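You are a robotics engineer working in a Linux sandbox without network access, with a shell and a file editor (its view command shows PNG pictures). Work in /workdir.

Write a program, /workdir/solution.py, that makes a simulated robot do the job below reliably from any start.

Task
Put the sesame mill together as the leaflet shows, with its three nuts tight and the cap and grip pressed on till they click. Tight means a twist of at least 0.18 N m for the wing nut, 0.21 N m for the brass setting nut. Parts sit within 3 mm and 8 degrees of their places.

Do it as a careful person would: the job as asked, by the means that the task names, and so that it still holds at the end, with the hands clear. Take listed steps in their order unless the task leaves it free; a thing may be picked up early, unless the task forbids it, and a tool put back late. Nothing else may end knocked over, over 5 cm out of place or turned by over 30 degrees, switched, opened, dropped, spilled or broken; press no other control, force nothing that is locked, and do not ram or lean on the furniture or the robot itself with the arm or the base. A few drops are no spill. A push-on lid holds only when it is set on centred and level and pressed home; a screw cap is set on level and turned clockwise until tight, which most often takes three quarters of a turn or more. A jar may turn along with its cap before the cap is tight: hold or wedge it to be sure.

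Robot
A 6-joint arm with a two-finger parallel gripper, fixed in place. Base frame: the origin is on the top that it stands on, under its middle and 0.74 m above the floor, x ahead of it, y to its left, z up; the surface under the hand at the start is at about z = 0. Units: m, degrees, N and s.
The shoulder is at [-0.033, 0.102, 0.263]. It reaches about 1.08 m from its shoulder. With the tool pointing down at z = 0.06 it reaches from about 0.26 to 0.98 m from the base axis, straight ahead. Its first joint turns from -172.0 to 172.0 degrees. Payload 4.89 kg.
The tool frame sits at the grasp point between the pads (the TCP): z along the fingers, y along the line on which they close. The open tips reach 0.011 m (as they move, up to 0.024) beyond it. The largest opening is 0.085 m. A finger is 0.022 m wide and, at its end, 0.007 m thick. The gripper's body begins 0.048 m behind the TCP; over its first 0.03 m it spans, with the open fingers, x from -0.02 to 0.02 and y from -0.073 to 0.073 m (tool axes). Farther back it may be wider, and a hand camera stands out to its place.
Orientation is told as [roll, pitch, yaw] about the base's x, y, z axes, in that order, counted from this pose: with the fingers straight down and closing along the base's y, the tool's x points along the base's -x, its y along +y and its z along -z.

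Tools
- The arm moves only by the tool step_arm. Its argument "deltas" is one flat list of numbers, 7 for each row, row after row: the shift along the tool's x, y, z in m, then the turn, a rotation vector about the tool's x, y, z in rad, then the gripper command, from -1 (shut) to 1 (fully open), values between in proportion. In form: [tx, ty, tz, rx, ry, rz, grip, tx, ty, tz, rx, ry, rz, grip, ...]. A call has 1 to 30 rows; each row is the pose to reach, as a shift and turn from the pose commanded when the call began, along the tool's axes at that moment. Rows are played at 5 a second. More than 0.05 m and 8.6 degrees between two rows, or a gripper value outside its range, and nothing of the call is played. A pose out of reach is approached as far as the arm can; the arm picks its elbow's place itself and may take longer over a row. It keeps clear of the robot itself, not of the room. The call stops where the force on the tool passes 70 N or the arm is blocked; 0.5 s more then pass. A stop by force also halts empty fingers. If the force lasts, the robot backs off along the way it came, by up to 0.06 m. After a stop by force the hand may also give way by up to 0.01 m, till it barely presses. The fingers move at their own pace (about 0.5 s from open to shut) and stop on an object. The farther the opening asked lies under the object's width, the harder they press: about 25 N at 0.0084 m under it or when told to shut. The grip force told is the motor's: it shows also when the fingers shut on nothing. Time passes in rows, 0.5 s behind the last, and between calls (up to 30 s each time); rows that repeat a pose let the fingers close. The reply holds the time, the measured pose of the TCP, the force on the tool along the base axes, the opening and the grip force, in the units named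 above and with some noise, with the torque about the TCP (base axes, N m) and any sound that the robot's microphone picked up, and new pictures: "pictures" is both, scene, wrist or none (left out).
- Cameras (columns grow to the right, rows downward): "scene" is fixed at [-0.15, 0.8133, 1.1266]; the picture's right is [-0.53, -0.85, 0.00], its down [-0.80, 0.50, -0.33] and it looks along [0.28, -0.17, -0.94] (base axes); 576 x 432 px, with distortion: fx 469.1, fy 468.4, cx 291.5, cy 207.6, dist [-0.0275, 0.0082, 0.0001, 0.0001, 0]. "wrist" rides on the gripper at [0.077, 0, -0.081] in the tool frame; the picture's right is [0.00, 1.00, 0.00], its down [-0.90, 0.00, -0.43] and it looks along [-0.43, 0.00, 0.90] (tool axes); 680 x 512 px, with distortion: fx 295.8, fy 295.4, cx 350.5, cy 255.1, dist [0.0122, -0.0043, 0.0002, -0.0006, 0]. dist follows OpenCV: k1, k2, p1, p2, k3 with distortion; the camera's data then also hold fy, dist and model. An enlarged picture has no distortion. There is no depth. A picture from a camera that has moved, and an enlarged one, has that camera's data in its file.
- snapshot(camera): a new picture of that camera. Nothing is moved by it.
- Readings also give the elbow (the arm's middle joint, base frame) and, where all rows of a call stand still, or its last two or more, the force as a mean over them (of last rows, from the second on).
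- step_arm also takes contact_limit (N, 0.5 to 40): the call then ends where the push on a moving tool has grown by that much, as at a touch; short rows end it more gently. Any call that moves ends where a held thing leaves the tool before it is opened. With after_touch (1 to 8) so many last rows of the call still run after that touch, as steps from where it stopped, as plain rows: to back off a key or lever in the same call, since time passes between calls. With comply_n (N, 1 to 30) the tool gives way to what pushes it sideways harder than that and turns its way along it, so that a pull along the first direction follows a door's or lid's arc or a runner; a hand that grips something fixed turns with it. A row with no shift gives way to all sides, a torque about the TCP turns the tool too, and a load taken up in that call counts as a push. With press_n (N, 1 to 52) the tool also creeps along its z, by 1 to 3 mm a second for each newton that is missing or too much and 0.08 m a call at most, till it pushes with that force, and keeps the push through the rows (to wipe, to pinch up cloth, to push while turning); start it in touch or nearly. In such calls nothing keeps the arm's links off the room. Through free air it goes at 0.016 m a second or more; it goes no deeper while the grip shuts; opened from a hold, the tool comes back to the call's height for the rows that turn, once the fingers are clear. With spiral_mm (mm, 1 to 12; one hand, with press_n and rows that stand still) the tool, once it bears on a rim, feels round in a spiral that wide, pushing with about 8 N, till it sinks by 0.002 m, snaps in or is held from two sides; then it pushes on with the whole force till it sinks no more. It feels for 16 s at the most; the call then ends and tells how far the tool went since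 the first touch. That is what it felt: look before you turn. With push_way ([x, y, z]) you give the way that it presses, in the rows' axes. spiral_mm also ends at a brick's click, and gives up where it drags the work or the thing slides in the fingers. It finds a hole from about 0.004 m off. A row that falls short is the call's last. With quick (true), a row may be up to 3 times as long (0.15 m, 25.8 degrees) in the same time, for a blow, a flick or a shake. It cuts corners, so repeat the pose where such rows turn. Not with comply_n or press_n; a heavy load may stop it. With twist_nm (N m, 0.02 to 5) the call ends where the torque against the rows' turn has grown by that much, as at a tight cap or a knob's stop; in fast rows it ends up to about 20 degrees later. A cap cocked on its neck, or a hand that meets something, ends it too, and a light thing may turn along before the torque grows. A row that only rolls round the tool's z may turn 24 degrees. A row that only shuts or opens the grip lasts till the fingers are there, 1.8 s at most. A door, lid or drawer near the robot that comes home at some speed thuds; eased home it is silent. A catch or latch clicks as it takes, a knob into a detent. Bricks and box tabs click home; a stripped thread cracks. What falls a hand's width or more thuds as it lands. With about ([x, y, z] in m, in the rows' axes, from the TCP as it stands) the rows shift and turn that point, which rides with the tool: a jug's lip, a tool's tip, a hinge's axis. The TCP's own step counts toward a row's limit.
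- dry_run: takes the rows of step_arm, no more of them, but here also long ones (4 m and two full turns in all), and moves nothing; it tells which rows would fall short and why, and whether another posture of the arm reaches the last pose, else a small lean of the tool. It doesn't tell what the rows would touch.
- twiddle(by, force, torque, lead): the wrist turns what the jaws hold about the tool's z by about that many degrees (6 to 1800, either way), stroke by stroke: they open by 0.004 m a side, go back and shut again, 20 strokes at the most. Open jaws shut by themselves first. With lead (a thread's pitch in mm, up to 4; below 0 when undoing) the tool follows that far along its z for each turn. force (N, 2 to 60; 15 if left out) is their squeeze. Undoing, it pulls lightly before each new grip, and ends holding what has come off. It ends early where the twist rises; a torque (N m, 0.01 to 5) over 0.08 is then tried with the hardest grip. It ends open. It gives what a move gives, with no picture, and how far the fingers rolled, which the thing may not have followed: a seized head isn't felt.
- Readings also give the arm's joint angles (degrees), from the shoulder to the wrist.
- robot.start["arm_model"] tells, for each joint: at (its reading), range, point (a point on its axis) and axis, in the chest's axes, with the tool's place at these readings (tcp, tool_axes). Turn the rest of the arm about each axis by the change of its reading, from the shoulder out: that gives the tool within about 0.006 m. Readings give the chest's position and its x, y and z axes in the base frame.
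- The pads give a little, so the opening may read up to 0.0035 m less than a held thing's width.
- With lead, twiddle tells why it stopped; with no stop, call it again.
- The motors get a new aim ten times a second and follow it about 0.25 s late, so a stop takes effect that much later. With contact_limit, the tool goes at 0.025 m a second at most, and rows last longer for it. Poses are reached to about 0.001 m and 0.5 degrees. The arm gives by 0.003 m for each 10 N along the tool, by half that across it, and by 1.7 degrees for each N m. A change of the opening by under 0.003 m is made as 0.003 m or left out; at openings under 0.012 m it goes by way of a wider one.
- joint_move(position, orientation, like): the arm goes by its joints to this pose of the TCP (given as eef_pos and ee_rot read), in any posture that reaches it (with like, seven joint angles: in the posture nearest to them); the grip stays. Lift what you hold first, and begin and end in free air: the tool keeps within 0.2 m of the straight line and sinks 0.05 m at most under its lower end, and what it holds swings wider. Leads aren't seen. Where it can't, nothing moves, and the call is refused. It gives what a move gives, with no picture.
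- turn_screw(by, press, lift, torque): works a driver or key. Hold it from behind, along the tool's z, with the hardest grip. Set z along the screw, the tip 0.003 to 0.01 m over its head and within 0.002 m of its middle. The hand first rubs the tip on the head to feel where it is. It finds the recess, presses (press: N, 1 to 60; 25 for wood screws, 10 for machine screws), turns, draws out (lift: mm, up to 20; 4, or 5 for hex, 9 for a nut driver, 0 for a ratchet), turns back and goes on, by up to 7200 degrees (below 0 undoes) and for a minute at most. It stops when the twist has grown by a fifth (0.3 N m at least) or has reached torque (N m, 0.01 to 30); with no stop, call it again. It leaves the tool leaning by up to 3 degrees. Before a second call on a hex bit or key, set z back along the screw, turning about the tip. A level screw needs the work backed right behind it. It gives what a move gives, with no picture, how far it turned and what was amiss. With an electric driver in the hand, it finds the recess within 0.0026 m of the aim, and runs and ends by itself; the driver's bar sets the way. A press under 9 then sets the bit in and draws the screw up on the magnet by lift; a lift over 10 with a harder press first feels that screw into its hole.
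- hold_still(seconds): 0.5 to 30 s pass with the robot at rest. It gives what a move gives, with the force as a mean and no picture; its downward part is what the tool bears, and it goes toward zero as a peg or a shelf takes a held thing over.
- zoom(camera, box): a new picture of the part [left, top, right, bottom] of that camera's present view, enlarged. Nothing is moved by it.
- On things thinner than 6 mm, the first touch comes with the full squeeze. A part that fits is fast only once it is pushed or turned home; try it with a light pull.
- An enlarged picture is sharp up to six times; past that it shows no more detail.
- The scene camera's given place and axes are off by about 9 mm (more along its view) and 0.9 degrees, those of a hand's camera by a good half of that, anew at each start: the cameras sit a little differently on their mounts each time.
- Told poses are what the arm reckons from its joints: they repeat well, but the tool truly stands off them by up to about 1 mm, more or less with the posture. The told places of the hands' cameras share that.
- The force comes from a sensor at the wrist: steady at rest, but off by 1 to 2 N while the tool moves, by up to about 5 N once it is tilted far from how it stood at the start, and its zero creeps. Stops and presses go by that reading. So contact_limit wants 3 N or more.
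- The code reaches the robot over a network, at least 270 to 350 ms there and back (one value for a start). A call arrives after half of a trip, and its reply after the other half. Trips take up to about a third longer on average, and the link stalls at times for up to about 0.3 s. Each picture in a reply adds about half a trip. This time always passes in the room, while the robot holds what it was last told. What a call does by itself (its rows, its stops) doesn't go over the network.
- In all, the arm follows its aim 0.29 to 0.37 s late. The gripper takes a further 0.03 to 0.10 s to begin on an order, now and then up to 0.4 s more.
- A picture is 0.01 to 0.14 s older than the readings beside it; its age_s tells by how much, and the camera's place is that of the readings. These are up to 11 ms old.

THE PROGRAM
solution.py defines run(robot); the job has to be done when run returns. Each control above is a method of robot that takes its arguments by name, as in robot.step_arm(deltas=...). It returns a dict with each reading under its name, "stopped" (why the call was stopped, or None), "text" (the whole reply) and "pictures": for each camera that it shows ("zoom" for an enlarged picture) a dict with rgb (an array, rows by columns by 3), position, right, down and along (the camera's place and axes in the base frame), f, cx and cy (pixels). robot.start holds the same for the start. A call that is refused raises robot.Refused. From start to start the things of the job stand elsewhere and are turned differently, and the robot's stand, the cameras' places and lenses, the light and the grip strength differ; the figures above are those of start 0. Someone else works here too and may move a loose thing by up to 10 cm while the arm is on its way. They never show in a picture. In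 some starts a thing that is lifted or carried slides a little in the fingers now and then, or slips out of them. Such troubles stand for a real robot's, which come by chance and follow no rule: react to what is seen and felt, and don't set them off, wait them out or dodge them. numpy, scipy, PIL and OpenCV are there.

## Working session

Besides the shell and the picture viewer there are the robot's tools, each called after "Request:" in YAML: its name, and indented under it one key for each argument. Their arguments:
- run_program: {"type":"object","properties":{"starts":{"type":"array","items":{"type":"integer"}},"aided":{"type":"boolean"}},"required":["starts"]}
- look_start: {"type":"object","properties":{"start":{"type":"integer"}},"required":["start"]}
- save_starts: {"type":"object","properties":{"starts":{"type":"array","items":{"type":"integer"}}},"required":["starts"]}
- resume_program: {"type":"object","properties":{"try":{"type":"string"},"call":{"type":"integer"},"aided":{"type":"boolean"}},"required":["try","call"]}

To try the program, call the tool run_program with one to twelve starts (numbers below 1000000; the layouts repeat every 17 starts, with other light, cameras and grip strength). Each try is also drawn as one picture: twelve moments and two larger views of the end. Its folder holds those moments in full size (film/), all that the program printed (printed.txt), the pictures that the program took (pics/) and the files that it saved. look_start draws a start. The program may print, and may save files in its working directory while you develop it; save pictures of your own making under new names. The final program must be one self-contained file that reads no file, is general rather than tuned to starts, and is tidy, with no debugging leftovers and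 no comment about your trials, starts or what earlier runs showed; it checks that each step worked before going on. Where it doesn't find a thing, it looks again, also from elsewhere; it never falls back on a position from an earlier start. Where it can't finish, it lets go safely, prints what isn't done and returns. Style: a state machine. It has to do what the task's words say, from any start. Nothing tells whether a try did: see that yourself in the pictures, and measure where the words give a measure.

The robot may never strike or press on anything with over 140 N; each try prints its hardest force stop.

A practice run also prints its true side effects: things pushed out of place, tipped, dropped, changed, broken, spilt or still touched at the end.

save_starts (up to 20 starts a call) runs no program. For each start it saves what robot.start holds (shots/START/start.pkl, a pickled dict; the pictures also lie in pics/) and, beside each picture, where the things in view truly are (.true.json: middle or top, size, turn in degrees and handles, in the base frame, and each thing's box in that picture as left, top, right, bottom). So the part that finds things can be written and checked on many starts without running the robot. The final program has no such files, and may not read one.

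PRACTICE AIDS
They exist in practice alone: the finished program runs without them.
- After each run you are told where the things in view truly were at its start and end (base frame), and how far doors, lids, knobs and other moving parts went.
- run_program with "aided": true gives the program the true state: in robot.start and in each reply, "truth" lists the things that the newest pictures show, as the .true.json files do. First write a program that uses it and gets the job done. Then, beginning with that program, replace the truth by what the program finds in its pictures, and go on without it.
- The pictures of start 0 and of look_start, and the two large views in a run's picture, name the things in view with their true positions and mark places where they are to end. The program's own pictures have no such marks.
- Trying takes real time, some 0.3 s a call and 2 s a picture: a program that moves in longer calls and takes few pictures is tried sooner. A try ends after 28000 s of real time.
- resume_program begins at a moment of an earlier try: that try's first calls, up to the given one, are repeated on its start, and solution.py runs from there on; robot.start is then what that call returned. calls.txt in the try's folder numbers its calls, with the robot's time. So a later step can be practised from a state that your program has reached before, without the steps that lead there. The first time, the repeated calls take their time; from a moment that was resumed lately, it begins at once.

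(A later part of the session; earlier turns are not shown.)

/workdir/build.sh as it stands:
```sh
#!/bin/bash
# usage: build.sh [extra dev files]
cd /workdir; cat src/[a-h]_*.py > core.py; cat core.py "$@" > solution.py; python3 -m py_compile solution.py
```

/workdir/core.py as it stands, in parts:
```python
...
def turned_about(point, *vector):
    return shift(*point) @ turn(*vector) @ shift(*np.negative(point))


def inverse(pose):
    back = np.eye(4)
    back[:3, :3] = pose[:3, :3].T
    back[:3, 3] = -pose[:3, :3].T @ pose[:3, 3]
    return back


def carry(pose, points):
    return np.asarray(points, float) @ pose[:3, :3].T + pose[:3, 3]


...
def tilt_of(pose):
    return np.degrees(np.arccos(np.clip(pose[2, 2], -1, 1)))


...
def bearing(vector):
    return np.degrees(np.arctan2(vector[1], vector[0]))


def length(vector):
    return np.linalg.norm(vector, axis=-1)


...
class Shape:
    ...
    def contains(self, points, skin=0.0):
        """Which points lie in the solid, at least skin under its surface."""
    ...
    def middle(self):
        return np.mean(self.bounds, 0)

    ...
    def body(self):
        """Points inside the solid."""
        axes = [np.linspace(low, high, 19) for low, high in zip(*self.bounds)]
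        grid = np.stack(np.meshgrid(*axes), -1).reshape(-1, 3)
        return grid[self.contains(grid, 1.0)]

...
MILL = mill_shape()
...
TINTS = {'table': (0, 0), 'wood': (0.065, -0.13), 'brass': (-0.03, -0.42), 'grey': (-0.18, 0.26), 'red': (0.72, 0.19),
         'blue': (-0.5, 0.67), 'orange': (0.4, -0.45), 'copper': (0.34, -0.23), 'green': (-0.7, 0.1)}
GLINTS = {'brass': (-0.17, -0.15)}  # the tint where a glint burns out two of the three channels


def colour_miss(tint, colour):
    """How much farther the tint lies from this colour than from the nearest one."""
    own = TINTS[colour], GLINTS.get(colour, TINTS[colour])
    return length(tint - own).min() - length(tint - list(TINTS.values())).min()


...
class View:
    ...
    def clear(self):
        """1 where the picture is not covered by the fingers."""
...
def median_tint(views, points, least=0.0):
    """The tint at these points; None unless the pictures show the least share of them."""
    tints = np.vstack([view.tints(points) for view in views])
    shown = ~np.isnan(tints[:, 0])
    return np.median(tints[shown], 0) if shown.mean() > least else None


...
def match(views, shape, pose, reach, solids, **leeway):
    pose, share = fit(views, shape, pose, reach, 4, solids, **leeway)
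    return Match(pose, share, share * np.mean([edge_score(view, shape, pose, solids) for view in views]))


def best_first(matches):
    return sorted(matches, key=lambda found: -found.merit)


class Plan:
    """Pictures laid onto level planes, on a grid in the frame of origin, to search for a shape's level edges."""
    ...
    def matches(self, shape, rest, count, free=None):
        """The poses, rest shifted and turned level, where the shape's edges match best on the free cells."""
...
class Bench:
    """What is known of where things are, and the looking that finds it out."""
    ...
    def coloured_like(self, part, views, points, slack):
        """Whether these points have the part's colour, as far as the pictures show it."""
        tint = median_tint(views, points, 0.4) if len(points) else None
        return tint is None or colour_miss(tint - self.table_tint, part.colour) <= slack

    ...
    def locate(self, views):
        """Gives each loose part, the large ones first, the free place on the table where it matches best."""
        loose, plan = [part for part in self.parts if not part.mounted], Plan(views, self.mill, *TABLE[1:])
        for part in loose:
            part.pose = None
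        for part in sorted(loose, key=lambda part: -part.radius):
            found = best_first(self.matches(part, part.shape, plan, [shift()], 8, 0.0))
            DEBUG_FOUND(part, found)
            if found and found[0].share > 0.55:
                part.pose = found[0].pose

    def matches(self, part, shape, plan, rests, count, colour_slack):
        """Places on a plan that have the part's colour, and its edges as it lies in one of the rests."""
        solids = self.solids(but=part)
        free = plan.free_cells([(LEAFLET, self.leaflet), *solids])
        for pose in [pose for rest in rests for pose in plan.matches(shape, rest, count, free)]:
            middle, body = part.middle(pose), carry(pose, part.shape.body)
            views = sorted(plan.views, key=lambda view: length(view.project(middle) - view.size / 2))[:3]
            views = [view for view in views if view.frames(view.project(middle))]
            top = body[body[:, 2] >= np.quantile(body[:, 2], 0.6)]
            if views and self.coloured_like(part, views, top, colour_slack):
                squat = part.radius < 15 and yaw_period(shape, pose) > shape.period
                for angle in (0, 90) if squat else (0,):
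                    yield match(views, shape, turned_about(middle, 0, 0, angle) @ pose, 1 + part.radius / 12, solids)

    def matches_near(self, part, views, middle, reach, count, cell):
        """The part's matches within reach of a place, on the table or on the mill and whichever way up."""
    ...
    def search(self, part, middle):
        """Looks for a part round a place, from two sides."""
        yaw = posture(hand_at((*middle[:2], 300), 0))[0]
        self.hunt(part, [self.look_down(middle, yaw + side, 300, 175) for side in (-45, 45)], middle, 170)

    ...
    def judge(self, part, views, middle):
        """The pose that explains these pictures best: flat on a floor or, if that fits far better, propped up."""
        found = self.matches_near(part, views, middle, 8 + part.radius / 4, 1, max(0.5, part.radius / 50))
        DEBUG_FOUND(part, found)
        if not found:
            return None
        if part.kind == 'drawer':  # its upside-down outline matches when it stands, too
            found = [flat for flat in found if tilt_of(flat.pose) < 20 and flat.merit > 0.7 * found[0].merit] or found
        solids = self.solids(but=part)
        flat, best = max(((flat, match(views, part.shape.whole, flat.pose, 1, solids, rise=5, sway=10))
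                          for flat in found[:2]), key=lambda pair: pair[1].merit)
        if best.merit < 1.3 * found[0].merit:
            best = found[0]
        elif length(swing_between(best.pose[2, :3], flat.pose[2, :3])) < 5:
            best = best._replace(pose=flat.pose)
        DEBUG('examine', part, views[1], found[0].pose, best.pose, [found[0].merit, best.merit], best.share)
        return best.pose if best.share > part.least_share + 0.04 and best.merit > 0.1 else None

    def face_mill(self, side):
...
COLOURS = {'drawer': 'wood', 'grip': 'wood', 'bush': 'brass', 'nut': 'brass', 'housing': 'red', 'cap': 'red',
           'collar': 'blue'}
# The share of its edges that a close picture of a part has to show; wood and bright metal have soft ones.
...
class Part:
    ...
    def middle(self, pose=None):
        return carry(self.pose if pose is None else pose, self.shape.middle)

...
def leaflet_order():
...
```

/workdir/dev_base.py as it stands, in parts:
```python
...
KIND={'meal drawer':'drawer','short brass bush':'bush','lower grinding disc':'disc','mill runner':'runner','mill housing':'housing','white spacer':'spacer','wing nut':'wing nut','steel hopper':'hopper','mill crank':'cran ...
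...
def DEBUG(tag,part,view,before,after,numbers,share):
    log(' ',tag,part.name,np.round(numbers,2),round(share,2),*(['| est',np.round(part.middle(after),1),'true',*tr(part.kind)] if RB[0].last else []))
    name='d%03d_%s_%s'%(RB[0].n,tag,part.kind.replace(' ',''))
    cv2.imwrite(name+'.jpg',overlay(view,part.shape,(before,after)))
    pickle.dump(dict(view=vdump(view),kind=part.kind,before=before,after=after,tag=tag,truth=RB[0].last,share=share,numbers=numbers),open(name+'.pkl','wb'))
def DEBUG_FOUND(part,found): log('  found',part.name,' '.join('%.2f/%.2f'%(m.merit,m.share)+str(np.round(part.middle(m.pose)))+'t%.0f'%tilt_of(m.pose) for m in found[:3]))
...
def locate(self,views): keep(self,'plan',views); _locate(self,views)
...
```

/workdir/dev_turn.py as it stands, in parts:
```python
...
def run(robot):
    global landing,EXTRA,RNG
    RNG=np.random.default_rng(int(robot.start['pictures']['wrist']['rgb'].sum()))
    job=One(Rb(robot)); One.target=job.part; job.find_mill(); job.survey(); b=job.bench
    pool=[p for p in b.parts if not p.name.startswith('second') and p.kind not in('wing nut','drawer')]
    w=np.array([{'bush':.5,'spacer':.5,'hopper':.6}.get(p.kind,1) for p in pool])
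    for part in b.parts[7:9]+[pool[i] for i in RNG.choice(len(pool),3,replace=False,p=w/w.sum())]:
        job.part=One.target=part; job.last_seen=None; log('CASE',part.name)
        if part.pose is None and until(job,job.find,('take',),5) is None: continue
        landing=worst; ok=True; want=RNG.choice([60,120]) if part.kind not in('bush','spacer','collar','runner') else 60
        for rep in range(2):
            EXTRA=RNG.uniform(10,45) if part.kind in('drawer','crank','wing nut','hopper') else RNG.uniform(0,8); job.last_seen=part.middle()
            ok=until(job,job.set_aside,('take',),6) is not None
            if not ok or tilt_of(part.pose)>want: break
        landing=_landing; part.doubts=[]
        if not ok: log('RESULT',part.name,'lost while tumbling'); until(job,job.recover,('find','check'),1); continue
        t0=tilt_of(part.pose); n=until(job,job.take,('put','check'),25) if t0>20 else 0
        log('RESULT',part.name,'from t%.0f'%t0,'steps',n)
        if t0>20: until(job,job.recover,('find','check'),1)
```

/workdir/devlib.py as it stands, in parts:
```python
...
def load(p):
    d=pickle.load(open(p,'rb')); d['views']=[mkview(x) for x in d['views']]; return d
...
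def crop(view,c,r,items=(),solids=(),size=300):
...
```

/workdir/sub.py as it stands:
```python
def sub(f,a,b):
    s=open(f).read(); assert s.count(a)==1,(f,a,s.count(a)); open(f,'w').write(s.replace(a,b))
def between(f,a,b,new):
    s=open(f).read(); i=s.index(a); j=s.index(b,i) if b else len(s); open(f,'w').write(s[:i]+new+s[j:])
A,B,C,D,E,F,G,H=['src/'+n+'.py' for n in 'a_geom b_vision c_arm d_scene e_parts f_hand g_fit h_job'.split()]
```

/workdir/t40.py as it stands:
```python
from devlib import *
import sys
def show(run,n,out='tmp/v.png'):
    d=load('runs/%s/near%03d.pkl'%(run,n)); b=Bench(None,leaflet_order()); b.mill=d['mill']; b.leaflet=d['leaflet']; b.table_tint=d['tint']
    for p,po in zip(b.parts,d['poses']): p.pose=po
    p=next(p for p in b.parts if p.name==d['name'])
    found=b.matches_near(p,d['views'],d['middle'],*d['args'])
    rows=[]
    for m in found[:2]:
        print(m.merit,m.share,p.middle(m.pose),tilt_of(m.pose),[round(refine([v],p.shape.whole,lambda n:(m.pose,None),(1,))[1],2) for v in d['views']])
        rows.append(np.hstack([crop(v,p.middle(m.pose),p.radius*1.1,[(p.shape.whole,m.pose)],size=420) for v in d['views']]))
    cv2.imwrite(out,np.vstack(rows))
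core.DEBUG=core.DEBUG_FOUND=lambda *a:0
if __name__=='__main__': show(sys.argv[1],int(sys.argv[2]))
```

```bash
cd /workdir && python3 - <<'EOF'
from sub import *
sub(D,"""        DEBUG('examine', part, views[1], found[0].pose, best.pose, [found[0].merit, best.merit], best.share)
        return best.pose if best.share > part.least_share + 0.04 and best.merit > 0.1 else None
""","""        share, merit = np.mean([match([view], part.shape.whole, best.pose, 1, solids)[1:] for view in views], 0)
        DEBUG('examine', part, views[1], found[0].pose, best.pose, [found[0].merit, best.merit, merit], share)
        return best.pose if share > part.least_share + 0.04 and merit > 0.1 else None
""")
EOF
./build.sh dev_base.py; grep -n "CASE\|RESULT\|SHIFT\|examine\|SETBACK" runs/038_start7/log.txt | cut -c1-170 | grep -v "wing" | head -70
```

```text
50:145   SETBACK it is not between the pads
60:174 CASE crank grip
62:175   SHIFT crank grip from t0 w27 c1.6 pick-30,0 put70,0 tilt100 fall13
66:197   examine crank grip [0.02 0.03] 0.31 | est [203.1 416.1  17.5] true [ 58 480  13] t84 y59.0 z[-0.008, 0.034]
68:204   examine crank grip [0.15 0.15] 0.62 | est [ 59.  479.8  12.5] true [ 58 480  13] t84 y59.0 z[-0.008, 0.034]
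70:211   SHIFT crank grip from t83 w27 c2.8 pick50,0 put-35,0 tilt168 fall5
74:231   examine crank grip [0.19 0.19] 0.68 | est [ 48.  501.8  17.5] true [ 48 502  18] t180 y88.0 z[0.0, 0.036]
77:232   SHIFT crank grip from t180 w21 c3.0 pick60,0 put-35,-0 tilt85 fall0
81:254   examine crank grip [0.02 0.02] 0.27 | est [203.4 416.1  17.5] true [ 48 499  13] t83 y-144.0 z[-0.008, 0.034]
83:261   examine crank grip [0.15 0.15] 0.6 | est [ 47.4 499.1  12.5] true [ 48 499  13] t83 y-144.0 z[-0.008, 0.034]
86:262   SHIFT crank grip from t83 w27 c1.4 pick-20,0 put63,0 tilt0 fall0
90:283   examine crank grip [0.12 0.16] 0.69 | est [ 50.7 499.2  17.5] true [ 50 499  18] t0 y121.0 z[0.0, 0.036]
93:289 RESULT crank grip from t180 steps 7
95:297 CASE lower disc
97:298   SHIFT lower disc from t0 w56 c4.9 pick-30,0 put70,-0 tilt100 fall3
101:319   examine lower disc [0.26 0.26] 0.63 | est [195.7 352.7  27.8] true [196 353  28] t90 y73.0 z[-0.01, 0.065]
103:320   SHIFT lower disc from t90 w54 c1.6 pick-30,-0 put60,-0 tilt180 fall14
107:340   examine lower disc [0.38 0.38] 0.79 | est [200.6 348.9   5.9] true [201 349   6] t180 y4.0 z[0.0, 0.012]
110:341   SHIFT lower disc from t180 w56 c4.9 pick-30,0 put70,-0 tilt80 fall-0
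114:361   examine lower disc [0.19 0.19] 0.59 | est [201.6 346.9  27.8] true [202 347  28] t90 y76.0 z[-0.01, 0.065]
117:368   SHIFT lower disc from t90 w54 c3.9 pick50,0 put-40,-0 tilt0 fall2
121:391   examine lower disc [0.4 0.4] 0.79
124:392   SHIFT lower disc from t180 w56 c4.9 pick-30,-0 put70,0 tilt80 fall-0
128:413   examine lower disc [0.2 0.2] 0.61 | est [203.4 350.   27.8] true [203 350  28] t90 y74.0 z[-0.01, 0.065]
131:420   SHIFT lower disc from t90 w54 c3.9 pick50,-0 put-40,0 tilt0 fall2
135:442   examine lower disc [0.38 0.38] 0.77 | est [200.4 350.    5.9] true [200 350   6] t180 y-79.0 z[0.0, 0.012]
138:443   SHIFT lower disc from t180 w50 c4.9 pick-30,-0 put70,-0 tilt80 fall-0
142:463   examine lower disc [0.19 0.19] 0.58 | est [204.7 353.5  27.8] true [205 354  27] t90 y-122.0 z[-0.005, 0.06]
145:465   SHIFT lower disc from t90 w50 c3.0 pick60,-0 put-20,0 tilt10 fall0
149:486   examine lower disc [0.35 0.35] 0.72 | est [200.3 348.7   5.9] true [200 349   6] t180 y-100.0 z[0.0, 0.012]
152:489   SHIFT lower disc from t180 w56 c4.9 pick-30,-0 put70,-0 tilt80 fall0
156:509   examine lower disc [0.22 0.22] 0.59 | est [201.7 348.5  25. ] true [202 349  25] t90 y-105.0 z[0.0, 0.05]
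159:511   SHIFT lower disc from t90 w56 c3.0 pick60,0 put-20,0 tilt10 fall0
163:532   examine lower disc [0.39 0.39] 0.77 | est [200.3 348.8   5.9] true [200 349   6] t180 y-90.0 z[0.0, 0.012]
165:532 RESULT lower disc from t180 steps None
167:536 CASE brass setting nut
169:538   SHIFT brass setting nut from t0 w32 c3.8 pick-30,0 put70,0 tilt100 fall7
173:560   examine brass setting nut [0.31 0.31] 0.81 | est [105.8 435.9  15.9] true [106 436  16] t90 y49.0 z[-0.006, 0.038]
175:575   SHIFT brass setting nut from t90 w32 c1.9 pick40,-0 put-35,0 tilt165 fall13
179:595   examine brass setting nut [0.39 0.39] 0.85
182:596   SHIFT brass setting nut from t180 w32 c4.9 pick-30,0 put65,-0 tilt85 fall2
186:616   examine brass setting nut [0.02 0.02] 0.31 | est [338.7 452.9  15.9] true [288 350  16] t90 y75.0 z[0.0, 0.032]
188:623   examine brass setting nut [0.18 0.18] 0.67 | est [284.5 350.9  15.9] true [288 350  16] t90 y75.0 z[0.0, 0.032]
191:624   SHIFT brass setting nut from t90 w32 c3.0 pick60,-0 put-30,0 tilt0 fall3
195:644   examine brass setting nut [0.46 0.46] 0.86 | est [290.4 349.6   7. ] true [291 350   7] t180 y88.0 z[0.0, 0.014]
198:645   SHIFT brass setting nut from t180 w32 c4.9 pick-30,-0 put65,-0 tilt85 fall2
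202:666   examine brass setting nut [0.15 0.15] 0.56 | est [282.5 346.1  15.9] true [286 346  15] t90 y-105.0 z[-0.004, 0.035]
205:681   SHIFT brass setting nut from t90 w32 c2.2 pick30,0 put-35,0 tilt25 fall0
209:701   examine brass setting nut [0.46 0.46] 0.86
212:703   SHIFT brass setting nut from t180 w32 c4.9 pick-30,0 put65,-0 tilt85 fall2
216:725   examine brass setting nut [0.07 0.07] 0.48 | est [206.8 442.6  15.9] true [286 345  16] t90 y76.0 z[-0.006, 0.039]
218:732   examine brass setting nut [0.17 0.17] 0.64 | est [282.3 345.2  15.9] true [286 345  16] t90 y76.0 z[-0.006, 0.039]
221:759   SHIFT brass setting nut from t90 w32 c3.0 pick60,-0 put-30,0 tilt0 fall3
225:779   examine brass setting nut [0.49 0.49] 0.9 | est [293.6 350.2   7. ] true [294 351   7] t180 y131.0 z[0.0, 0.014]
228:781   SHIFT brass setting nut from t180 w32 c4.9 pick-30,-0 put65,0 tilt85 fall2
232:801   examine brass setting nut [0.17 0.17] 0.63 | est [284.3 353.4  15.9] true [288 353  16] t90 y-106.0 z[-0.002, 0.034]
235:849   SHIFT brass setting nut from t90 w32 c2.2 pick30,0 put-35,0 tilt25 fall0
239:869   examine brass setting nut [0.44 0.44] 0.84 | est [289.7 352.2   7. ] true [290 353   7] t180 y170.0 z[0.0, 0.014]
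241:869 RESULT brass setting nut from t180 steps None
```

```bash
cd /workdir && cat > t44.py <<'EOF'
from t40 import *
rows=[]
for n in map(int,sys.argv[2:]):
    d=load('runs/%s/near%03d.pkl'%(sys.argv[1],n)); b=Bench(None,leaflet_order()); b.mill=d['mill']; b.leaflet=d['leaflet']; b.table_tint=d['tint']
    for p,po in zip(b.parts,d['poses']): p.pose=po
    p=next(p for p in b.parts if p.name==d['name'])
    found=b.matches_near(p,d['views'],d['middle'],*d['args']); m=found[0]
    print(n,[(round(x.merit,2),round(x.share,2),p.middle(x.pose).round(1),round(tilt_of(x.pose)),round(bearing(x.pose[:3,2]))) for x in found])
    fl=turned_about(p.middle(m.pose),0,0,180)@m.pose; o=match(d['views'],p.shape.whole,fl,5,[]); print('  flipped',o.merit,o.share,p.middle(o.pose))
    rows.append(np.hstack([crop(v,p.middle(m.pose),p.radius*1.0,[],size=330) for v in d['views']]+[crop(d['views'][0],p.middle(m.pose),p.radius*1.0,[(p.shape.whole,m.pose)],size=330)]))
cv2.imwrite('tmp/v.png',np.vstack(rows))
EOF
OMP_NUM_THREADS=1 python3 t44.py 038_start7 361 463 623 801
```

```text
361 [(np.float64(0.19), np.float64(0.59), array([201.6, 346.9,  27.8]), 90, -14), (np.float64(0.17), np.float64(0.58), array([201.7, 346.8,  27.8]), 90, -13), (np.float64(0.16), np.float64(0.58), array([201.7, 346.8,  27.8]), 90, -13), (np.float64(0.15), np.float64(0.53), array([201.7, 345.4,  25. ]), 90, -14)]
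  flipped 0.23458900060359636 0.6275946275946276 [201.37 346.99  27.77]
463 [(np.float64(0.19), np.float64(0.58), array([204.7, 353.5,  27.8]), 90, -31), (np.float64(0.17), np.float64(0.56), array([205.1, 354. ,  27.8]), 90, -32), (np.float64(0.15), np.float64(0.56), array([204.7, 353.4,  27.8]), 90, -31), (np.float64(0.15), np.float64(0.57), array([205. , 352.7,  25. ]), 90, -32)]
  flipped 0.22674462590631747 0.5903614457831325 [204.55 353.67  27.76]
623 [(np.float64(0.18), np.float64(0.67), array([284.5, 350.9,  15.9]), 90, -15), (np.float64(0.04), np.float64(0.4), array([288.2, 350. ,   7. ]), 0, -112), (np.float64(0.03), np.float64(0.4), array([288.1, 350.2,   7. ]), 180, 67)]
  flipped 0.26464908199590775 0.7930174563591023 [288.34 349.84  15.89]
801 [(np.float64(0.17), np.float64(0.63), array([284.3, 353.4,  15.9]), 90, -15), (np.float64(0.04), np.float64(0.43), array([286.1, 353.3,   7. ]), 180, 84), (np.float64(0.04), np.float64(0.37), array([283.7, 353.1,   7. ]), 0, -124)]
  flipped 0.24073771554086687 0.7256857855361596 [288.15 352.34  15.89]
```

View /workdir/tmp/v.png

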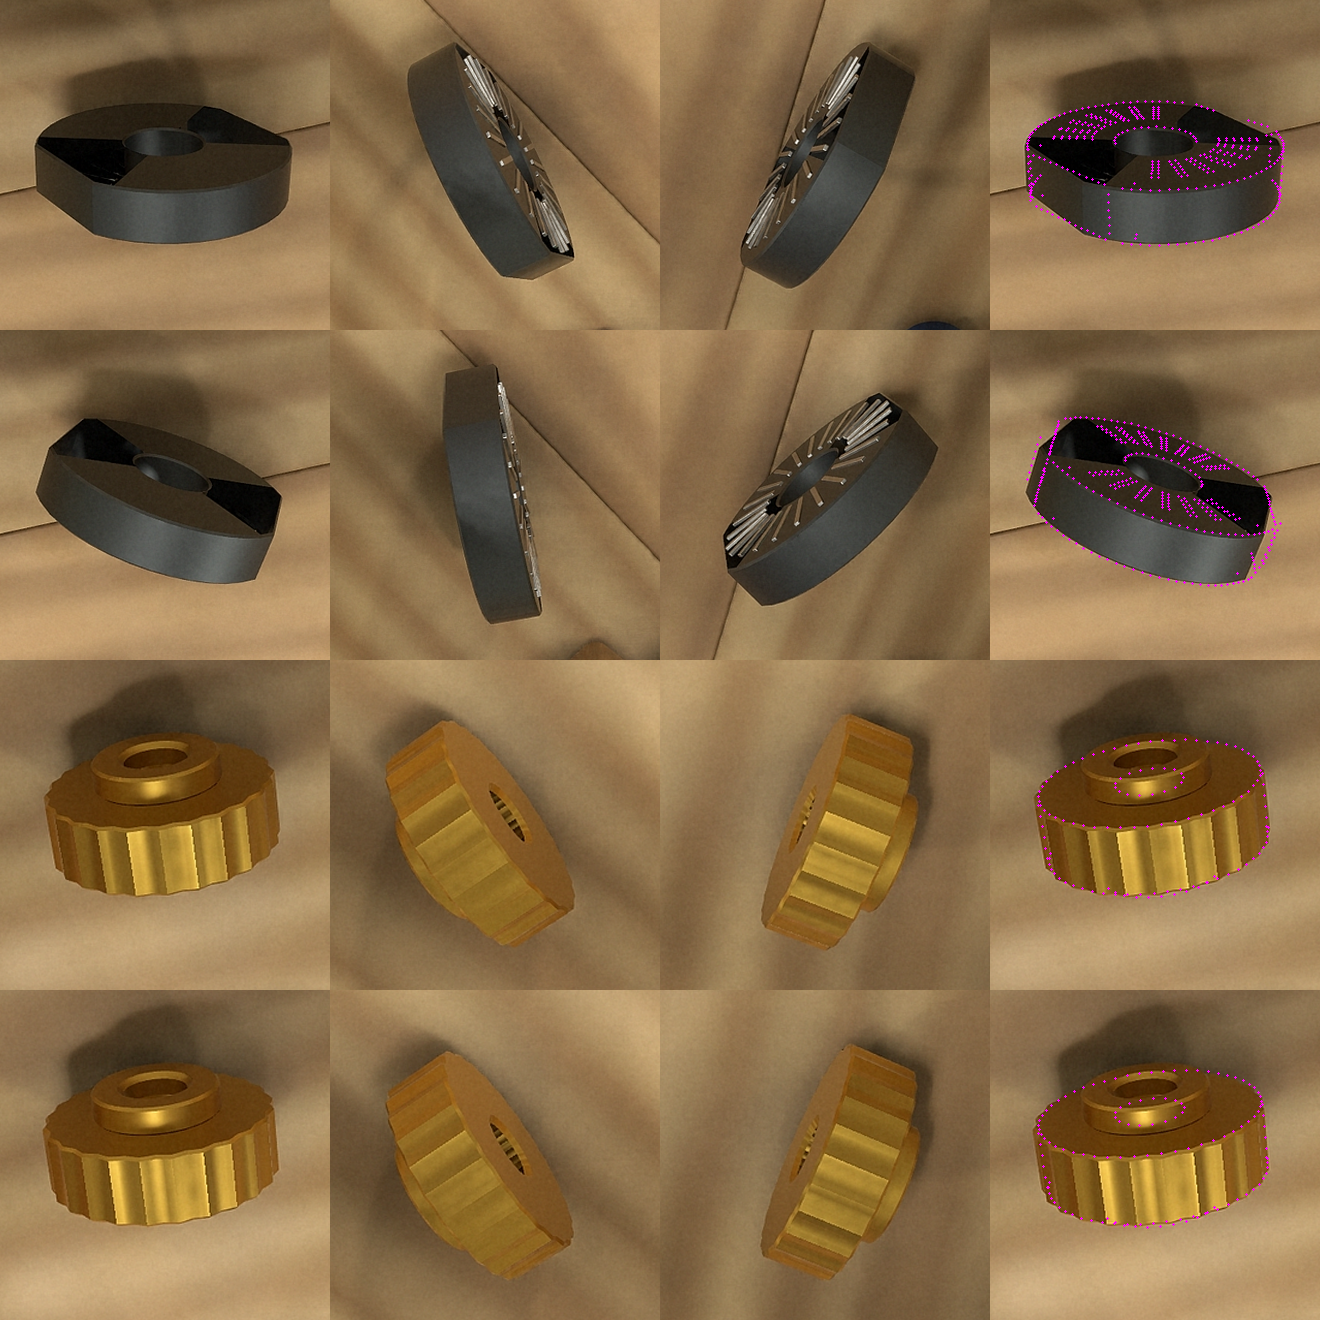

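```bash
cd /workdir && python3 - <<'EOF'
from sub import *
sub(D,"""        DEBUG_FOUND(part, found)
        if not found:
            return None
        if part.kind == 'drawer':  # its upside-down outline matches when it stands, too
            found = [flat for flat in found if tilt_of(flat.pose) < 20 and flat.merit > 0.7 * found[0].merit] or found
        solids = self.solids(but=part)
""","""        solids = self.solids(but=part)
        about_face = [turned_about(part.middle(flat.pose), 0, 0, 180) @ flat.pose
                      for flat in found[:3] if 20 < tilt_of(flat.pose) < 160]
        found = best_first(found + [match(views, part.shape.whole, pose, 5, solids) for pose in about_face])
        DEBUG_FOUND(part, found)
        if not found:
            return None
        if part.kind == 'drawer':  # its upside-down outline matches when it stands, too
            found = [flat for flat in found if tilt_of(flat.pose) < 20 and flat.merit > 0.7 * found[0].merit] or found
""")
EOF
./build.sh dev_base.py; cat > t45.py <<'EOF'
from devlib import *
import glob,re,sys
core.DEBUG_FOUND=lambda *a:0
got=[]
core.DEBUG=lambda tag,part,view,before,after,numbers,share: got.append((after,numbers,share))
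fs=sorted(glob.glob('runs/03[0-8]_*/d*_examine_*.pkl')); seen=set()
for f in fs[int(sys.argv[1])::2]:
    e=pickle.load(open(f,'rb')); run=f.split('/')[1]; n=int(re.search(r'/d(\d+)_',f)[1])
    if not e['truth'] or (e['kind'] in('wing nut','runner') and n%4): continue
    if tilt_of(e['after'])<20 and n%3: continue
    try: d=load('runs/%s/near%03d.pkl'%(run,n))
    except FileNotFoundError: continue
    b=Bench(None,leaflet_order()); b.mill=d['mill']; b.leaflet=d['leaflet']; b.table_tint=d['tint']
    for p,po in zip(b.parts,d['poses']): p.pose=po
    p=next(p for p in b.parts if p.name==d['name']); got.clear()
    pose=b.judge(p,d['views'],d['middle']); mid=d['middle'] if not got else p.middle(got[0][0])
    ts=[t for t in e['truth'] if KIND.get(t['name'])==p.kind and length((np.array(t['centre'])*1000-mid)[:2])<14]
    chg='' if not got else 'CHANGED' if got[0][0][:3,2]@e['after'][:3,2]<.9 else ''
    print(run,n,p.kind,'none' if pose is None else 't%.0f'%tilt_of(pose),'%.2f/%.2f'%(got[0][2],got[0][1][-1]) if got else '','true',['t%d off %.1f'%(t['tilt'],length((np.array(t['centre'])*1000-mid)[:2])) for t in ts],chg,flush=True)
EOF
export OMP_NUM_THREADS=1; (timeout 560 python3 t45.py 0 >tmp/o0 & timeout 560 python3 t45.py 1 >tmp/o1; wait); cat tmp/o0 tmp/o1 | grep -v "none.*true \[\]" | sort -k3,3 | cut -c5-
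```

```text
start112 135 bush t0 0.86/0.41 true ['t0 off 0.3'] 
start8 352 bush t90 0.91/0.36 true ['t90 off 0.4'] 
start9 394 bush t90 0.95/0.38 true ['t90 off 1.4'] CHANGED
start9 417 bush t0 0.83/0.37 true ['t180 off 0.8'] 
start1 372 cap t90 0.93/0.33 true ['t90 off 0.2'] 
start6 318 cap t139 0.89/0.39 true ['t139 off 0.7'] 
start6 339 cap t0 0.95/0.40 true ['t0 off 0.5'] 
start0 354 collar t90 0.94/0.48 true ['t90 off 1.6'] 
start0 206 crank t90 0.59/0.27 true ['t90 off 1.1'] 
start0 249 crank t0 0.63/0.37 true ['t0 off 0.8'] 
start13 372 crank t0 0.71/0.41 true ['t0 off 0.3'] 
start13 390 crank t0 0.68/0.38 true ['t0 off 0.2'] 
start2 348 crank t90 0.64/0.30 true ['t90 off 0.3'] 
start2 372 crank t0 0.68/0.41 true ['t0 off 0.6'] 
start6 376 crank t90 0.66/0.30 true ['t90 off 1.0'] 
start6 399 crank t90 0.65/0.28 true ['t90 off 1.1'] 
start5 96 disc t0 0.85/0.60 true ['t0 off 0.7'] 
start1 327 disc t90 0.75/0.38 true ['t90 off 0.4'] CHANGED
start11 550 disc t90 0.62/0.28 true ['t90 off 1.2'] 
start13 249 disc t90 0.60/0.25 true ['t90 off 0.5'] 
start13 273 disc t0 0.88/0.59 true ['t0 off 0.3'] 
start3 252 disc t90 0.66/0.28 true ['t90 off 0.7'] 
start7 319 disc t90 0.69/0.29 true ['t90 off 0.5'] 
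start7 340 disc t180 0.84/0.43 true ['t180 off 0.4'] 
start7 361 disc t90 0.73/0.32 true ['t90 off 0.5'] CHANGED
start7 413 disc t90 0.83/0.43 true ['t90 off 0.4'] CHANGED
start7 442 disc t180 0.83/0.44 true ['t180 off 0.4'] 
start7 463 disc t90 0.66/0.29 true ['t90 off 0.6'] CHANGED
start7 486 disc t180 0.79/0.42 true ['t180 off 0.4'] 
start7 509 disc t90 0.82/0.43 true ['t90 off 0.6'] CHANGED
start7 532 disc t180 0.84/0.45 true ['t180 off 0.4'] 
start103 54 drawer t0 0.64/0.38 true ['t0 off 0.7'] 
start0 228 drawer t0 0.59/0.33 true ['t0 off 2.2'] 
start13 311 grip t83 0.70/0.18 true ['t84 off 0.7'] 
start13 336 grip t0 0.72/0.18 true ['t0 off 0.2'] 
start4 326 grip t83 0.57/0.14 true ['t83 off 1.1'] 
start7 204 grip t83 0.69/0.18 true ['t84 off 1.1'] 
start7 231 grip t180 0.73/0.23 true ['t180 off 0.2'] 
start7 261 grip t83 0.69/0.20 true ['t83 off 0.6'] 
start9 287 grip t83 0.68/0.18 true ['t83 off 0.9'] 
start9 309 grip t180 0.70/0.20 true ['t180 off 0.6'] 
start9 333 grip t83 0.64/0.18 true ['t84 off 2.4'] 
start2 327 hopper t0 0.82/0.62 true ['t0 off 0.3'] 
start4 303 hopper t8 0.40/0.12 true [] 
start11 492 housing t90 0.70/0.44 true ['t90 off 0.8'] 
start11 513 housing t0 0.69/0.44 true ['t0 off 0.8'] 
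start2 220 housing t180 0.62/0.41 true ['t180 off 0.2'] 
start2 243 housing t90 0.68/0.44 true ['t90 off 0.5'] 
start113 477 nut t0 0.79/0.41 true ['t0 off 0.4'] 
start113 534 nut t0 0.78/0.40 true ['t0 off 0.3'] 
start113 591 nut t0 0.81/0.41 true ['t0 off 0.5'] 
start113 648 nut t0 0.80/0.41 true ['t0 off 0.2'] 
start113 705 nut t0 0.79/0.40 true ['t0 off 0.3'] 
start113 442 nut t180 0.86/0.46 true ['t180 off 0.5'] 
start113 464 nut t180 0.93/0.48 true ['t180 off 0.5'] 
start113 501 nut t90 0.88/0.35 true ['t90 off 1.2'] CHANGED
start113 557 nut t90 0.88/0.37 true ['t90 off 0.6'] 
start7 560 nut t90 0.88/0.37 true ['t90 off 0.2'] 
start7 623 nut t90 0.91/0.33 true ['t90 off 0.4'] CHANGED
start7 644 nut t180 0.90/0.50 true ['t180 off 0.7'] 
start7 666 nut t90 0.93/0.34 true ['t90 off 1.0'] CHANGED
start7 732 nut t90 0.94/0.35 true ['t90 off 0.7'] CHANGED
start7 779 nut t180 0.90/0.50 true ['t180 off 0.9'] 
start7 801 nut t90 0.92/0.34 true ['t90 off 0.7'] CHANGED
start7 869 nut t180 0.89/0.49 true ['t180 off 0.8'] 
start5 132 runner t0 0.66/0.45 true ['t0 off 0.8'] 
start3 336 runner t0 0.71/0.49 true ['t0 off 0.2'] 
start6 684 runner t0 0.70/0.46 true ['t0 off 1.4'] 
start6 708 runner t0 0.72/0.46 true ['t0 off 1.3'] 
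start6 768 runner t0 0.69/0.45 true ['t0 off 1.3'] 
start6 936 runner t0 0.72/0.47 true ['t0 off 1.2'] 
start16 141 spacer t0 0.67/0.36 true ['t0 off 1.1'] 
start8 290 spacer t90 0.93/0.34 true ['t90 off 0.5'] 
start8 312 spacer t0 0.72/0.32 true ['t0 off 0.6'] 
start119 180 wing nut t90 0.78/0.31 true ['t90 off 0.4'] 
start119 264 wing nut t90 0.77/0.32 true ['t90 off 0.3'] 
start119 348 wing nut t90 0.78/0.31 true ['t90 off 0.5'] 
start119 252 wing nut t90 0.78/0.32 true ['t90 off 0.3'] 
start119 316 wing nut t90 0.83/0.34 true ['t90 off 0.8'] 
start119 380 wing nut t120 0.83/0.30 true ['t121 off 0.4'] 
start119 464 wing nut t120 0.83/0.30 true ['t121 off 0.4'] 
start0 168 wing nut t0 0.77/0.30 true ['t0 off 1.5'] 
start1 140 wing nut t90 0.78/0.30 true ['t90 off 0.2'] 
start1 212 wing nut t90 0.80/0.32 true ['t90 off 0.5'] 
start11 120 wing nut t0 0.79/0.31 true ['t0 off 0.6'] 
start12 120 wing nut t120 0.83/0.32 true ['t121 off 0.8'] 
start12 60 wing nut t90 0.82/0.33 true ['t90 off 0.5'] 
start13 132 wing nut t0 0.80/0.31 true ['t0 off 0.5'] 
start2 120 wing nut t0 0.75/0.28 true ['t0 off 0.5'] 
start2 60 wing nut t90 0.80/0.35 true ['t90 off 0.6'] 
start2 84 wing nut t90 0.84/0.37 true ['t90 off 0.3'] 
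start3 124 wing nut t90 0.79/0.32 true ['t90 off 0.6'] 
start4 136 wing nut t90 0.82/0.33 true ['t90 off 0.7'] 
start4 76 wing nut t120 0.82/0.34 true ['t121 off 0.8'] 
start8 164 wing nut t120 0.82/0.33 true ['t121 off 0.1'] 
start9 120 wing nut t0 0.81/0.28 true ['t0 off 0.2'] 
start9 60 wing nut t90 0.76/0.30 true ['t90 off 0.9'] 
```

```bash
cd /workdir && grep -n "hopper" runs/038_start4/log.txt | cut -c1-220 | tail -12; OMP_NUM_THREADS=1 python3 t40.py 038_start4 303
```

```text
92:260   SHIFT hopper from t0 w3 c0.0 pick0,-45 put55,50 tilt106 fall11
93:271 STATE find hopper t=729
94:275   found hopper 0.84/0.95[ 54. 756.  16.]t0 0.08/0.26[ 55. 760.  16.]t180 0.05/0.20[ 63. 755.  16.]t0
95:281   found hopper 0.63/0.80[ 54. 756.  16.]t0 0.01/0.12[ 34. 754.  16.]t180 0.01/0.13[ 36. 754.  30.]t58
96:281   examine hopper [0.63 0.63] 0.8 | est [ 53.9 755.9  16. ] true [ 54 756  16] t0 y-98.0 z[0.0, 0.032]
97:281 STATE set_aside hopper t=757
98:282   SHIFT hopper from t0 w3 c0.0 pick0,-45 put55,50 tilt106 fall26
99:293 STATE find hopper t=795
100:297   found hopper 0.08/0.35[271. 629.  84.]t58 0.03/0.19[149. 622.  24.]t0 0.02/0.19[166. 641.  24.]t180
101:303   found hopper 0.12/0.38[271. 644.  24.]t0 0.03/0.21[297. 625.  84.]t58 0.02/0.20[297. 616.  38.]t58
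102:303   examine hopper [0.12 0.17] 0.54 | est [268.8 642.3  20.9] true [ 82 787  30] t58 y137.0 z[-0.032, 0.092]
103:303 RESULT hopper from t8 steps 0
0.11966628804638453 0.3790322580645161 [270.67 643.93  24.  ] 0.003066299137970462 [np.float64(0.14), np.float64(0.07), np.float64(0.1)]
0.025017472042730658 0.21187584345479082 [296.73 625.05  84.07] 58.00359472090556 [np.float64(0.06), np.float64(0.27), np.float64(0.32)]
```

View /workdir/tmp/v.png

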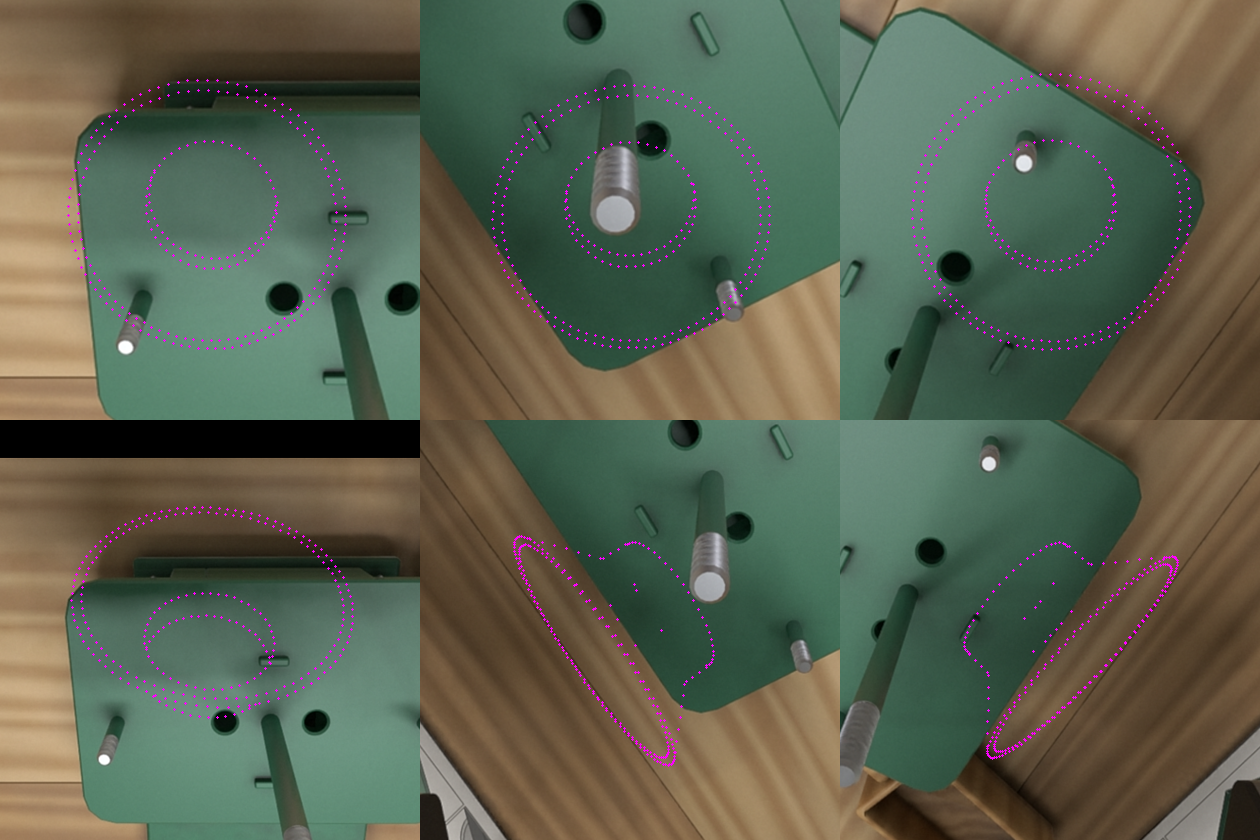

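```bash
cd /workdir && cat > t46.py <<'EOF'
from t40 import *
d=load('runs/038_start4/near297.pkl'); b=Bench(None,leaflet_order()); b.mill=d['mill']; b.leaflet=d['leaflet']; b.table_tint=d['tint']
for p,po in zip(b.parts,d['poses']): p.pose=po
p=next(p for p in b.parts if p.name==d['name']); print(d['middle'],d['args'])
mid=carry(inverse(b.mill),d['middle']); plan=Plan(d['views'],b.mill,(mid[0]-170,mid[0]+170),(mid[1]-170,mid[1]+170),1.0,p.radius)
ims=[]
for pose in plan.matches(p.shape.whole,p.rests[1],4):
    m=match(d['views'],p.shape.whole,pose,1+p.radius/12,b.solids(but=p)); body=carry(pose,p.shape.body); top=body[body[:,2]>=np.quantile(body[:,2],.6)]
    t=median_tint(d['views'],top,.4); print(p.middle(pose),m.share,m.merit,t-b.table_tint,colour_miss(t-b.table_tint,'grey'))
    ims.append(np.hstack([crop(v,p.middle(m.pose),70,[(p.shape.whole,m.pose)],size=400) for v in d['views']]))
ims.append(np.hstack([crop(v,np.array([82,787,30.]),70,[],size=400) for v in d['views']]))
cv2.imwrite('tmp/v.png',np.vstack([ims[0],ims[-1]]))
print([(o.name,o.middle().round()) for o in b.parts if o.pose is not None and length(o.middle()-(82,787,30))<130])
EOF
OMP_NUM_THREADS=1 python3 t46.py
```

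```text
[110.63 740.52  72.44] (170, 4, 1.0)
[ 81.96 786.87  30.09] 0.770042194092827 0.44649586544254555 [0.01 0.03] 0.2719048026115993
[187.15 591.97  30.08] 0.3020408163265306 0.0376039288552924 [-0.59  0.08] 0.34093777607665104
[187.16 576.97  30.08] 0.3448275862068966 0.05248889639109279 [-0.58  0.08] 0.3198057238092883
[187.13 606.97  30.08] 0.2743682310469314 0.030816027981274606 [-0.6   0.09] 0.351537892325647
[('brass bush', array([ 67., 678.,   7.])), ('lower disc', array([101., 906.,   6.]))]
```

View /workdir/tmp/v.png

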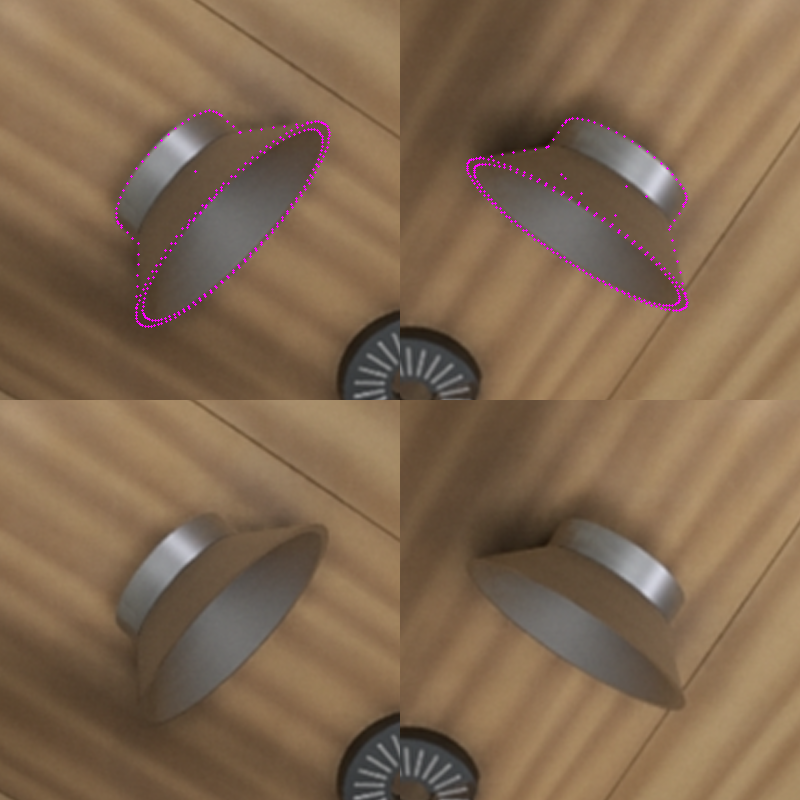

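```bash
cd /workdir && python3 - <<'EOF'
from sub import *
sub(B,"""GLINTS = {'brass': (-0.17, -0.15)}  # the tint where a glint burns out two of the three channels
""","""# Metals have a second tint: a glint on brass burns out two of the three channels, and steel mirrors the table.
METALS = {'brass': [TINTS['brass'], (-0.17, -0.15)], 'steel': [TINTS['grey'], TINTS['table']]}
""")
sub(B,"""    own = TINTS[colour], GLINTS.get(colour, TINTS[colour])
""","""    own = METALS[colour] if colour in METALS else [TINTS[colour]]
""")
sub(E,"""           'collar': 'blue'}""","""           'collar': 'blue', 'hopper': 'steel', 'runner': 'steel', 'crank': 'steel'}""")
sub(D,"""            if views and self.coloured_like(part, views, top, colour_slack):
""","""            clear_of_mill = MILL.contains(carry(inverse(self.mill), body)).mean() < 0.05
            if views and clear_of_mill and self.coloured_like(part, views, top, colour_slack):
""")
EOF
./build.sh dev_base.py; cat jt.py | head -30; cat > t47.py <<'EOF'
"""first survey of saved runs again: must give the same poses"""
from devlib import *
import glob,sys
core.DEBUG=lambda *a:0
last={}
core.DEBUG_FOUND=lambda p,f:last.__setitem__(p.name,f)
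for f in sorted(glob.glob('runs/03[48]_start*/plan0*.pkl'))[int(sys.argv[1])::2]:
    run=f.split('/')[1]; n=int(f[-7:-4]); d=load(f)
    sts=sorted(int(x.split('/')[-1][:-4]) for x in glob.glob('runs/%s/st/*.pkl'%run)); sts=[s for s in sts if s>=n]
    st=pickle.load(open('runs/%s/st/%d.pkl'%(run,sts[0]),'rb'))
    b=Bench(None,leaflet_order()); b.mill=d['mill']; b.leaflet=d['leaflet']; b.table_tint=d['tint']; b.locate(d['views'])
    print(run,[p.name for p,v in zip(b.parts,st['parts']) if (p.pose is None)!=(v['pose'] is None) or p.pose is not None and length((p.pose-v['pose'])[:3,3])>1],
      {k:['%.2f'%m.share for m in last[k][:2]] for k in('hopper','runner','crank')},flush=True)
EOF
export OMP_NUM_THREADS=1; (timeout 560 python3 t47.py 0 >tmp/o0 & timeout 560 python3 t47.py 1 >tmp/o1; wait); cat tmp/o0 tmp/o1
```

```text
import sys,re
L=open(sys.argv[1]+'/replies.txt').read().split('\n'); a,b=int(sys.argv[2]),int(sys.argv[3])
for i in range(0,len(L)-1,2):
    n=int(L[i].split()[0])
    if a<=n<=b:
        f=L[i+1].strip().split(' | '); keep=[x for x in f if x.split(':')[0] in('eef_pos','ee_rot','joint angles','finger_gap') or x.split(':')[0] not in ('time','contact_force','torque','gripper_force','elbow','chest position','chest axes','mean force')]
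        print(L[i][:60],'|',' '.join(x.split(': ',1)[-1] if x.split(':')[0] in('eef_pos','ee_rot','joint angles','finger_gap') else x[:170] for x in keep))
034_start102 [] {'hopper': ['0.81', '0.27'], 'runner': ['0.90', '0.59'], 'crank': ['0.85', '0.68']}
034_start105 [] {'hopper': ['0.91', '0.26'], 'runner': ['0.79', '0.56'], 'crank': ['0.82', '0.57']}
034_start112 [] {'hopper': ['0.92', '0.33'], 'runner': ['0.80', '0.59'], 'crank': ['0.80', '0.62']}
034_start114 [] {'hopper': ['0.87', '0.27'], 'runner': ['0.83', '0.58'], 'crank': ['0.81', '0.51']}
034_start116 [] {'hopper': ['0.87', '0.28'], 'runner': ['0.84', '0.59'], 'crank': ['0.75', '0.45']}
034_start118 [] {'hopper': ['0.87', '0.21'], 'runner': ['0.78', '0.57'], 'crank': ['0.77', '0.52']}
038_start0 [] {'hopper': ['0.72', '0.26'], 'runner': ['0.76', '0.51'], 'crank': ['0.81', '0.63']}
038_start11 [] {'hopper': ['0.84', '0.21'], 'runner': ['0.81', '0.58'], 'crank': ['0.78', '0.60']}
038_start13 [] {'hopper': ['0.91', '0.34'], 'runner': ['0.78', '0.55'], 'crank': ['0.82', '0.56']}
038_start3 [] {'hopper': ['0.92', '0.28'], 'runner': ['0.79', '0.49'], 'crank': ['0.80', '0.57']}
038_start6 [] {'hopper': ['0.75', '0.33'], 'runner': ['0.86', '0.60'], 'crank': ['0.74', '0.48']}
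038_start8 [] {'hopper': ['0.94', '0.31'], 'runner': ['0.90', '0.60'], 'crank': ['0.79', '0.49']}
034_start103 [] {'hopper': ['0.96', '0.21'], 'runner': ['0.87', '0.51'], 'crank': ['0.78', '0.57']}
034_start111 [] {'hopper': ['0.93', '0.45'], 'runner': ['0.86', '0.56'], 'crank': ['0.73', '0.63']}
034_start113 [] {'hopper': ['0.96', '0.24'], 'runner': ['0.82', '0.54'], 'crank': ['0.84', '0.61']}
034_start115 [] {'hopper': ['0.86', '0.39'], 'runner': ['0.74', '0.54'], 'crank': ['0.71', '0.49']}
034_start117 [] {'hopper': ['0.96', '0.27'], 'runner': ['0.82', '0.55'], 'crank': ['0.84', '0.54']}
034_start119 [] {'hopper': ['0.96', '0.27'], 'runner': ['0.90', '0.60'], 'crank': ['0.81', '0.69']}
038_start1 [] {'hopper': ['0.97', '0.25'], 'runner': ['0.89', '0.60'], 'crank': ['0.86', '0.56']}
038_start12 [] {'hopper': ['0.92', '0.38'], 'runner': ['0.91', '0.60'], 'crank': ['0.87', '0.56']}
038_start2 [] {'hopper': ['0.80', '0.26'], 'runner': ['0.85', '0.58'], 'crank': ['0.76', '0.49']}
038_start4 [] {'hopper': ['0.90', '0.28'], 'runner': ['0.80', '0.56'], 'crank': ['0.81', '0.61']}
038_start7 [] {'hopper': ['0.90', '0.38'], 'runner': ['0.87', '0.59'], 'crank': ['0.68', '0.65']}
038_start9 [] {'hopper': ['0.99', '0.41'], 'runner': ['0.87', '0.55'], 'crank': ['0.76', '0.60']}
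```

```bash
cd /workdir && python3 - <<'EOF'
from sub import *
sub(E,"""'hopper': 'steel', 'runner': 'steel', 'crank': 'steel'}""","""'hopper': 'steel'}""")
EOF
./build.sh dev_base.py; grep -h "lost while" runs/038_*/log.txt; for r in runs/038_*; do if grep -q "\(axle cap\|crank grip\|lower disc\) lost" $r/log.txt; then echo $r; grep "\(axle cap\|crank grip\|lower disc\)" $r/log.txt | grep "examine\|SHIFT\|lost\|CASE" | cut -c1-170 | head -14; fi; done; OMP_NUM_THREADS=1 python3 t34.py hopper
```

```text
442 RESULT brass setting nut lost while tumbling
243 RESULT axle cap lost while tumbling
248 RESULT lower disc lost while tumbling
253 RESULT crank grip lost while tumbling
runs/038_start12
239 CASE axle cap
243 RESULT axle cap lost while tumbling
244 CASE lower disc
248 RESULT lower disc lost while tumbling
249 CASE crank grip
253 RESULT crank grip lost while tumbling
hopper    t 58 w3 c0.0 pick66,-22 put0,-45 tilt0 fall0 0s | w3 c0.0 pick66,-22 put0,-45 tilt0 fall0 0s | w3 c0.0 pick37,3 put0,-45 tilt0 fall0 0s
hopper    t180 w51 c2.2 pick-30,0 put70,-0 tilt80 fall-0 2s | w51 c2.2 pick-30,0 put70,0 tilt80 fall-0 2s | w51 c2.2 pick-30,0 put70,-0 tilt80 fall-0 2s
```

```bash
cd /workdir && python3 - <<'EOF'
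from sub import *
sub('dev_turn.py',"""p.kind not in('wing nut','drawer')]""","""p.kind not in('wing nut',)]""")
sub('dev_turn.py',"""{'bush':.5,'spacer':.5,'hopper':.6}""","""{'bush':.2,'spacer':.2,'collar':.3,'hopper':1.3,'nut':1.5,'disc':1.5}""")
sub('dev_turn.py',"""b.parts[7:9]+[pool[i] for i in RNG.choice(len(pool),3,""","""b.parts[7:8]+[pool[i] for i in RNG.choice(len(pool),4,""")
EOF
cp -r src src_039; ./build.sh dev_base.py dev_turn.py
```

```text
(no output)
```

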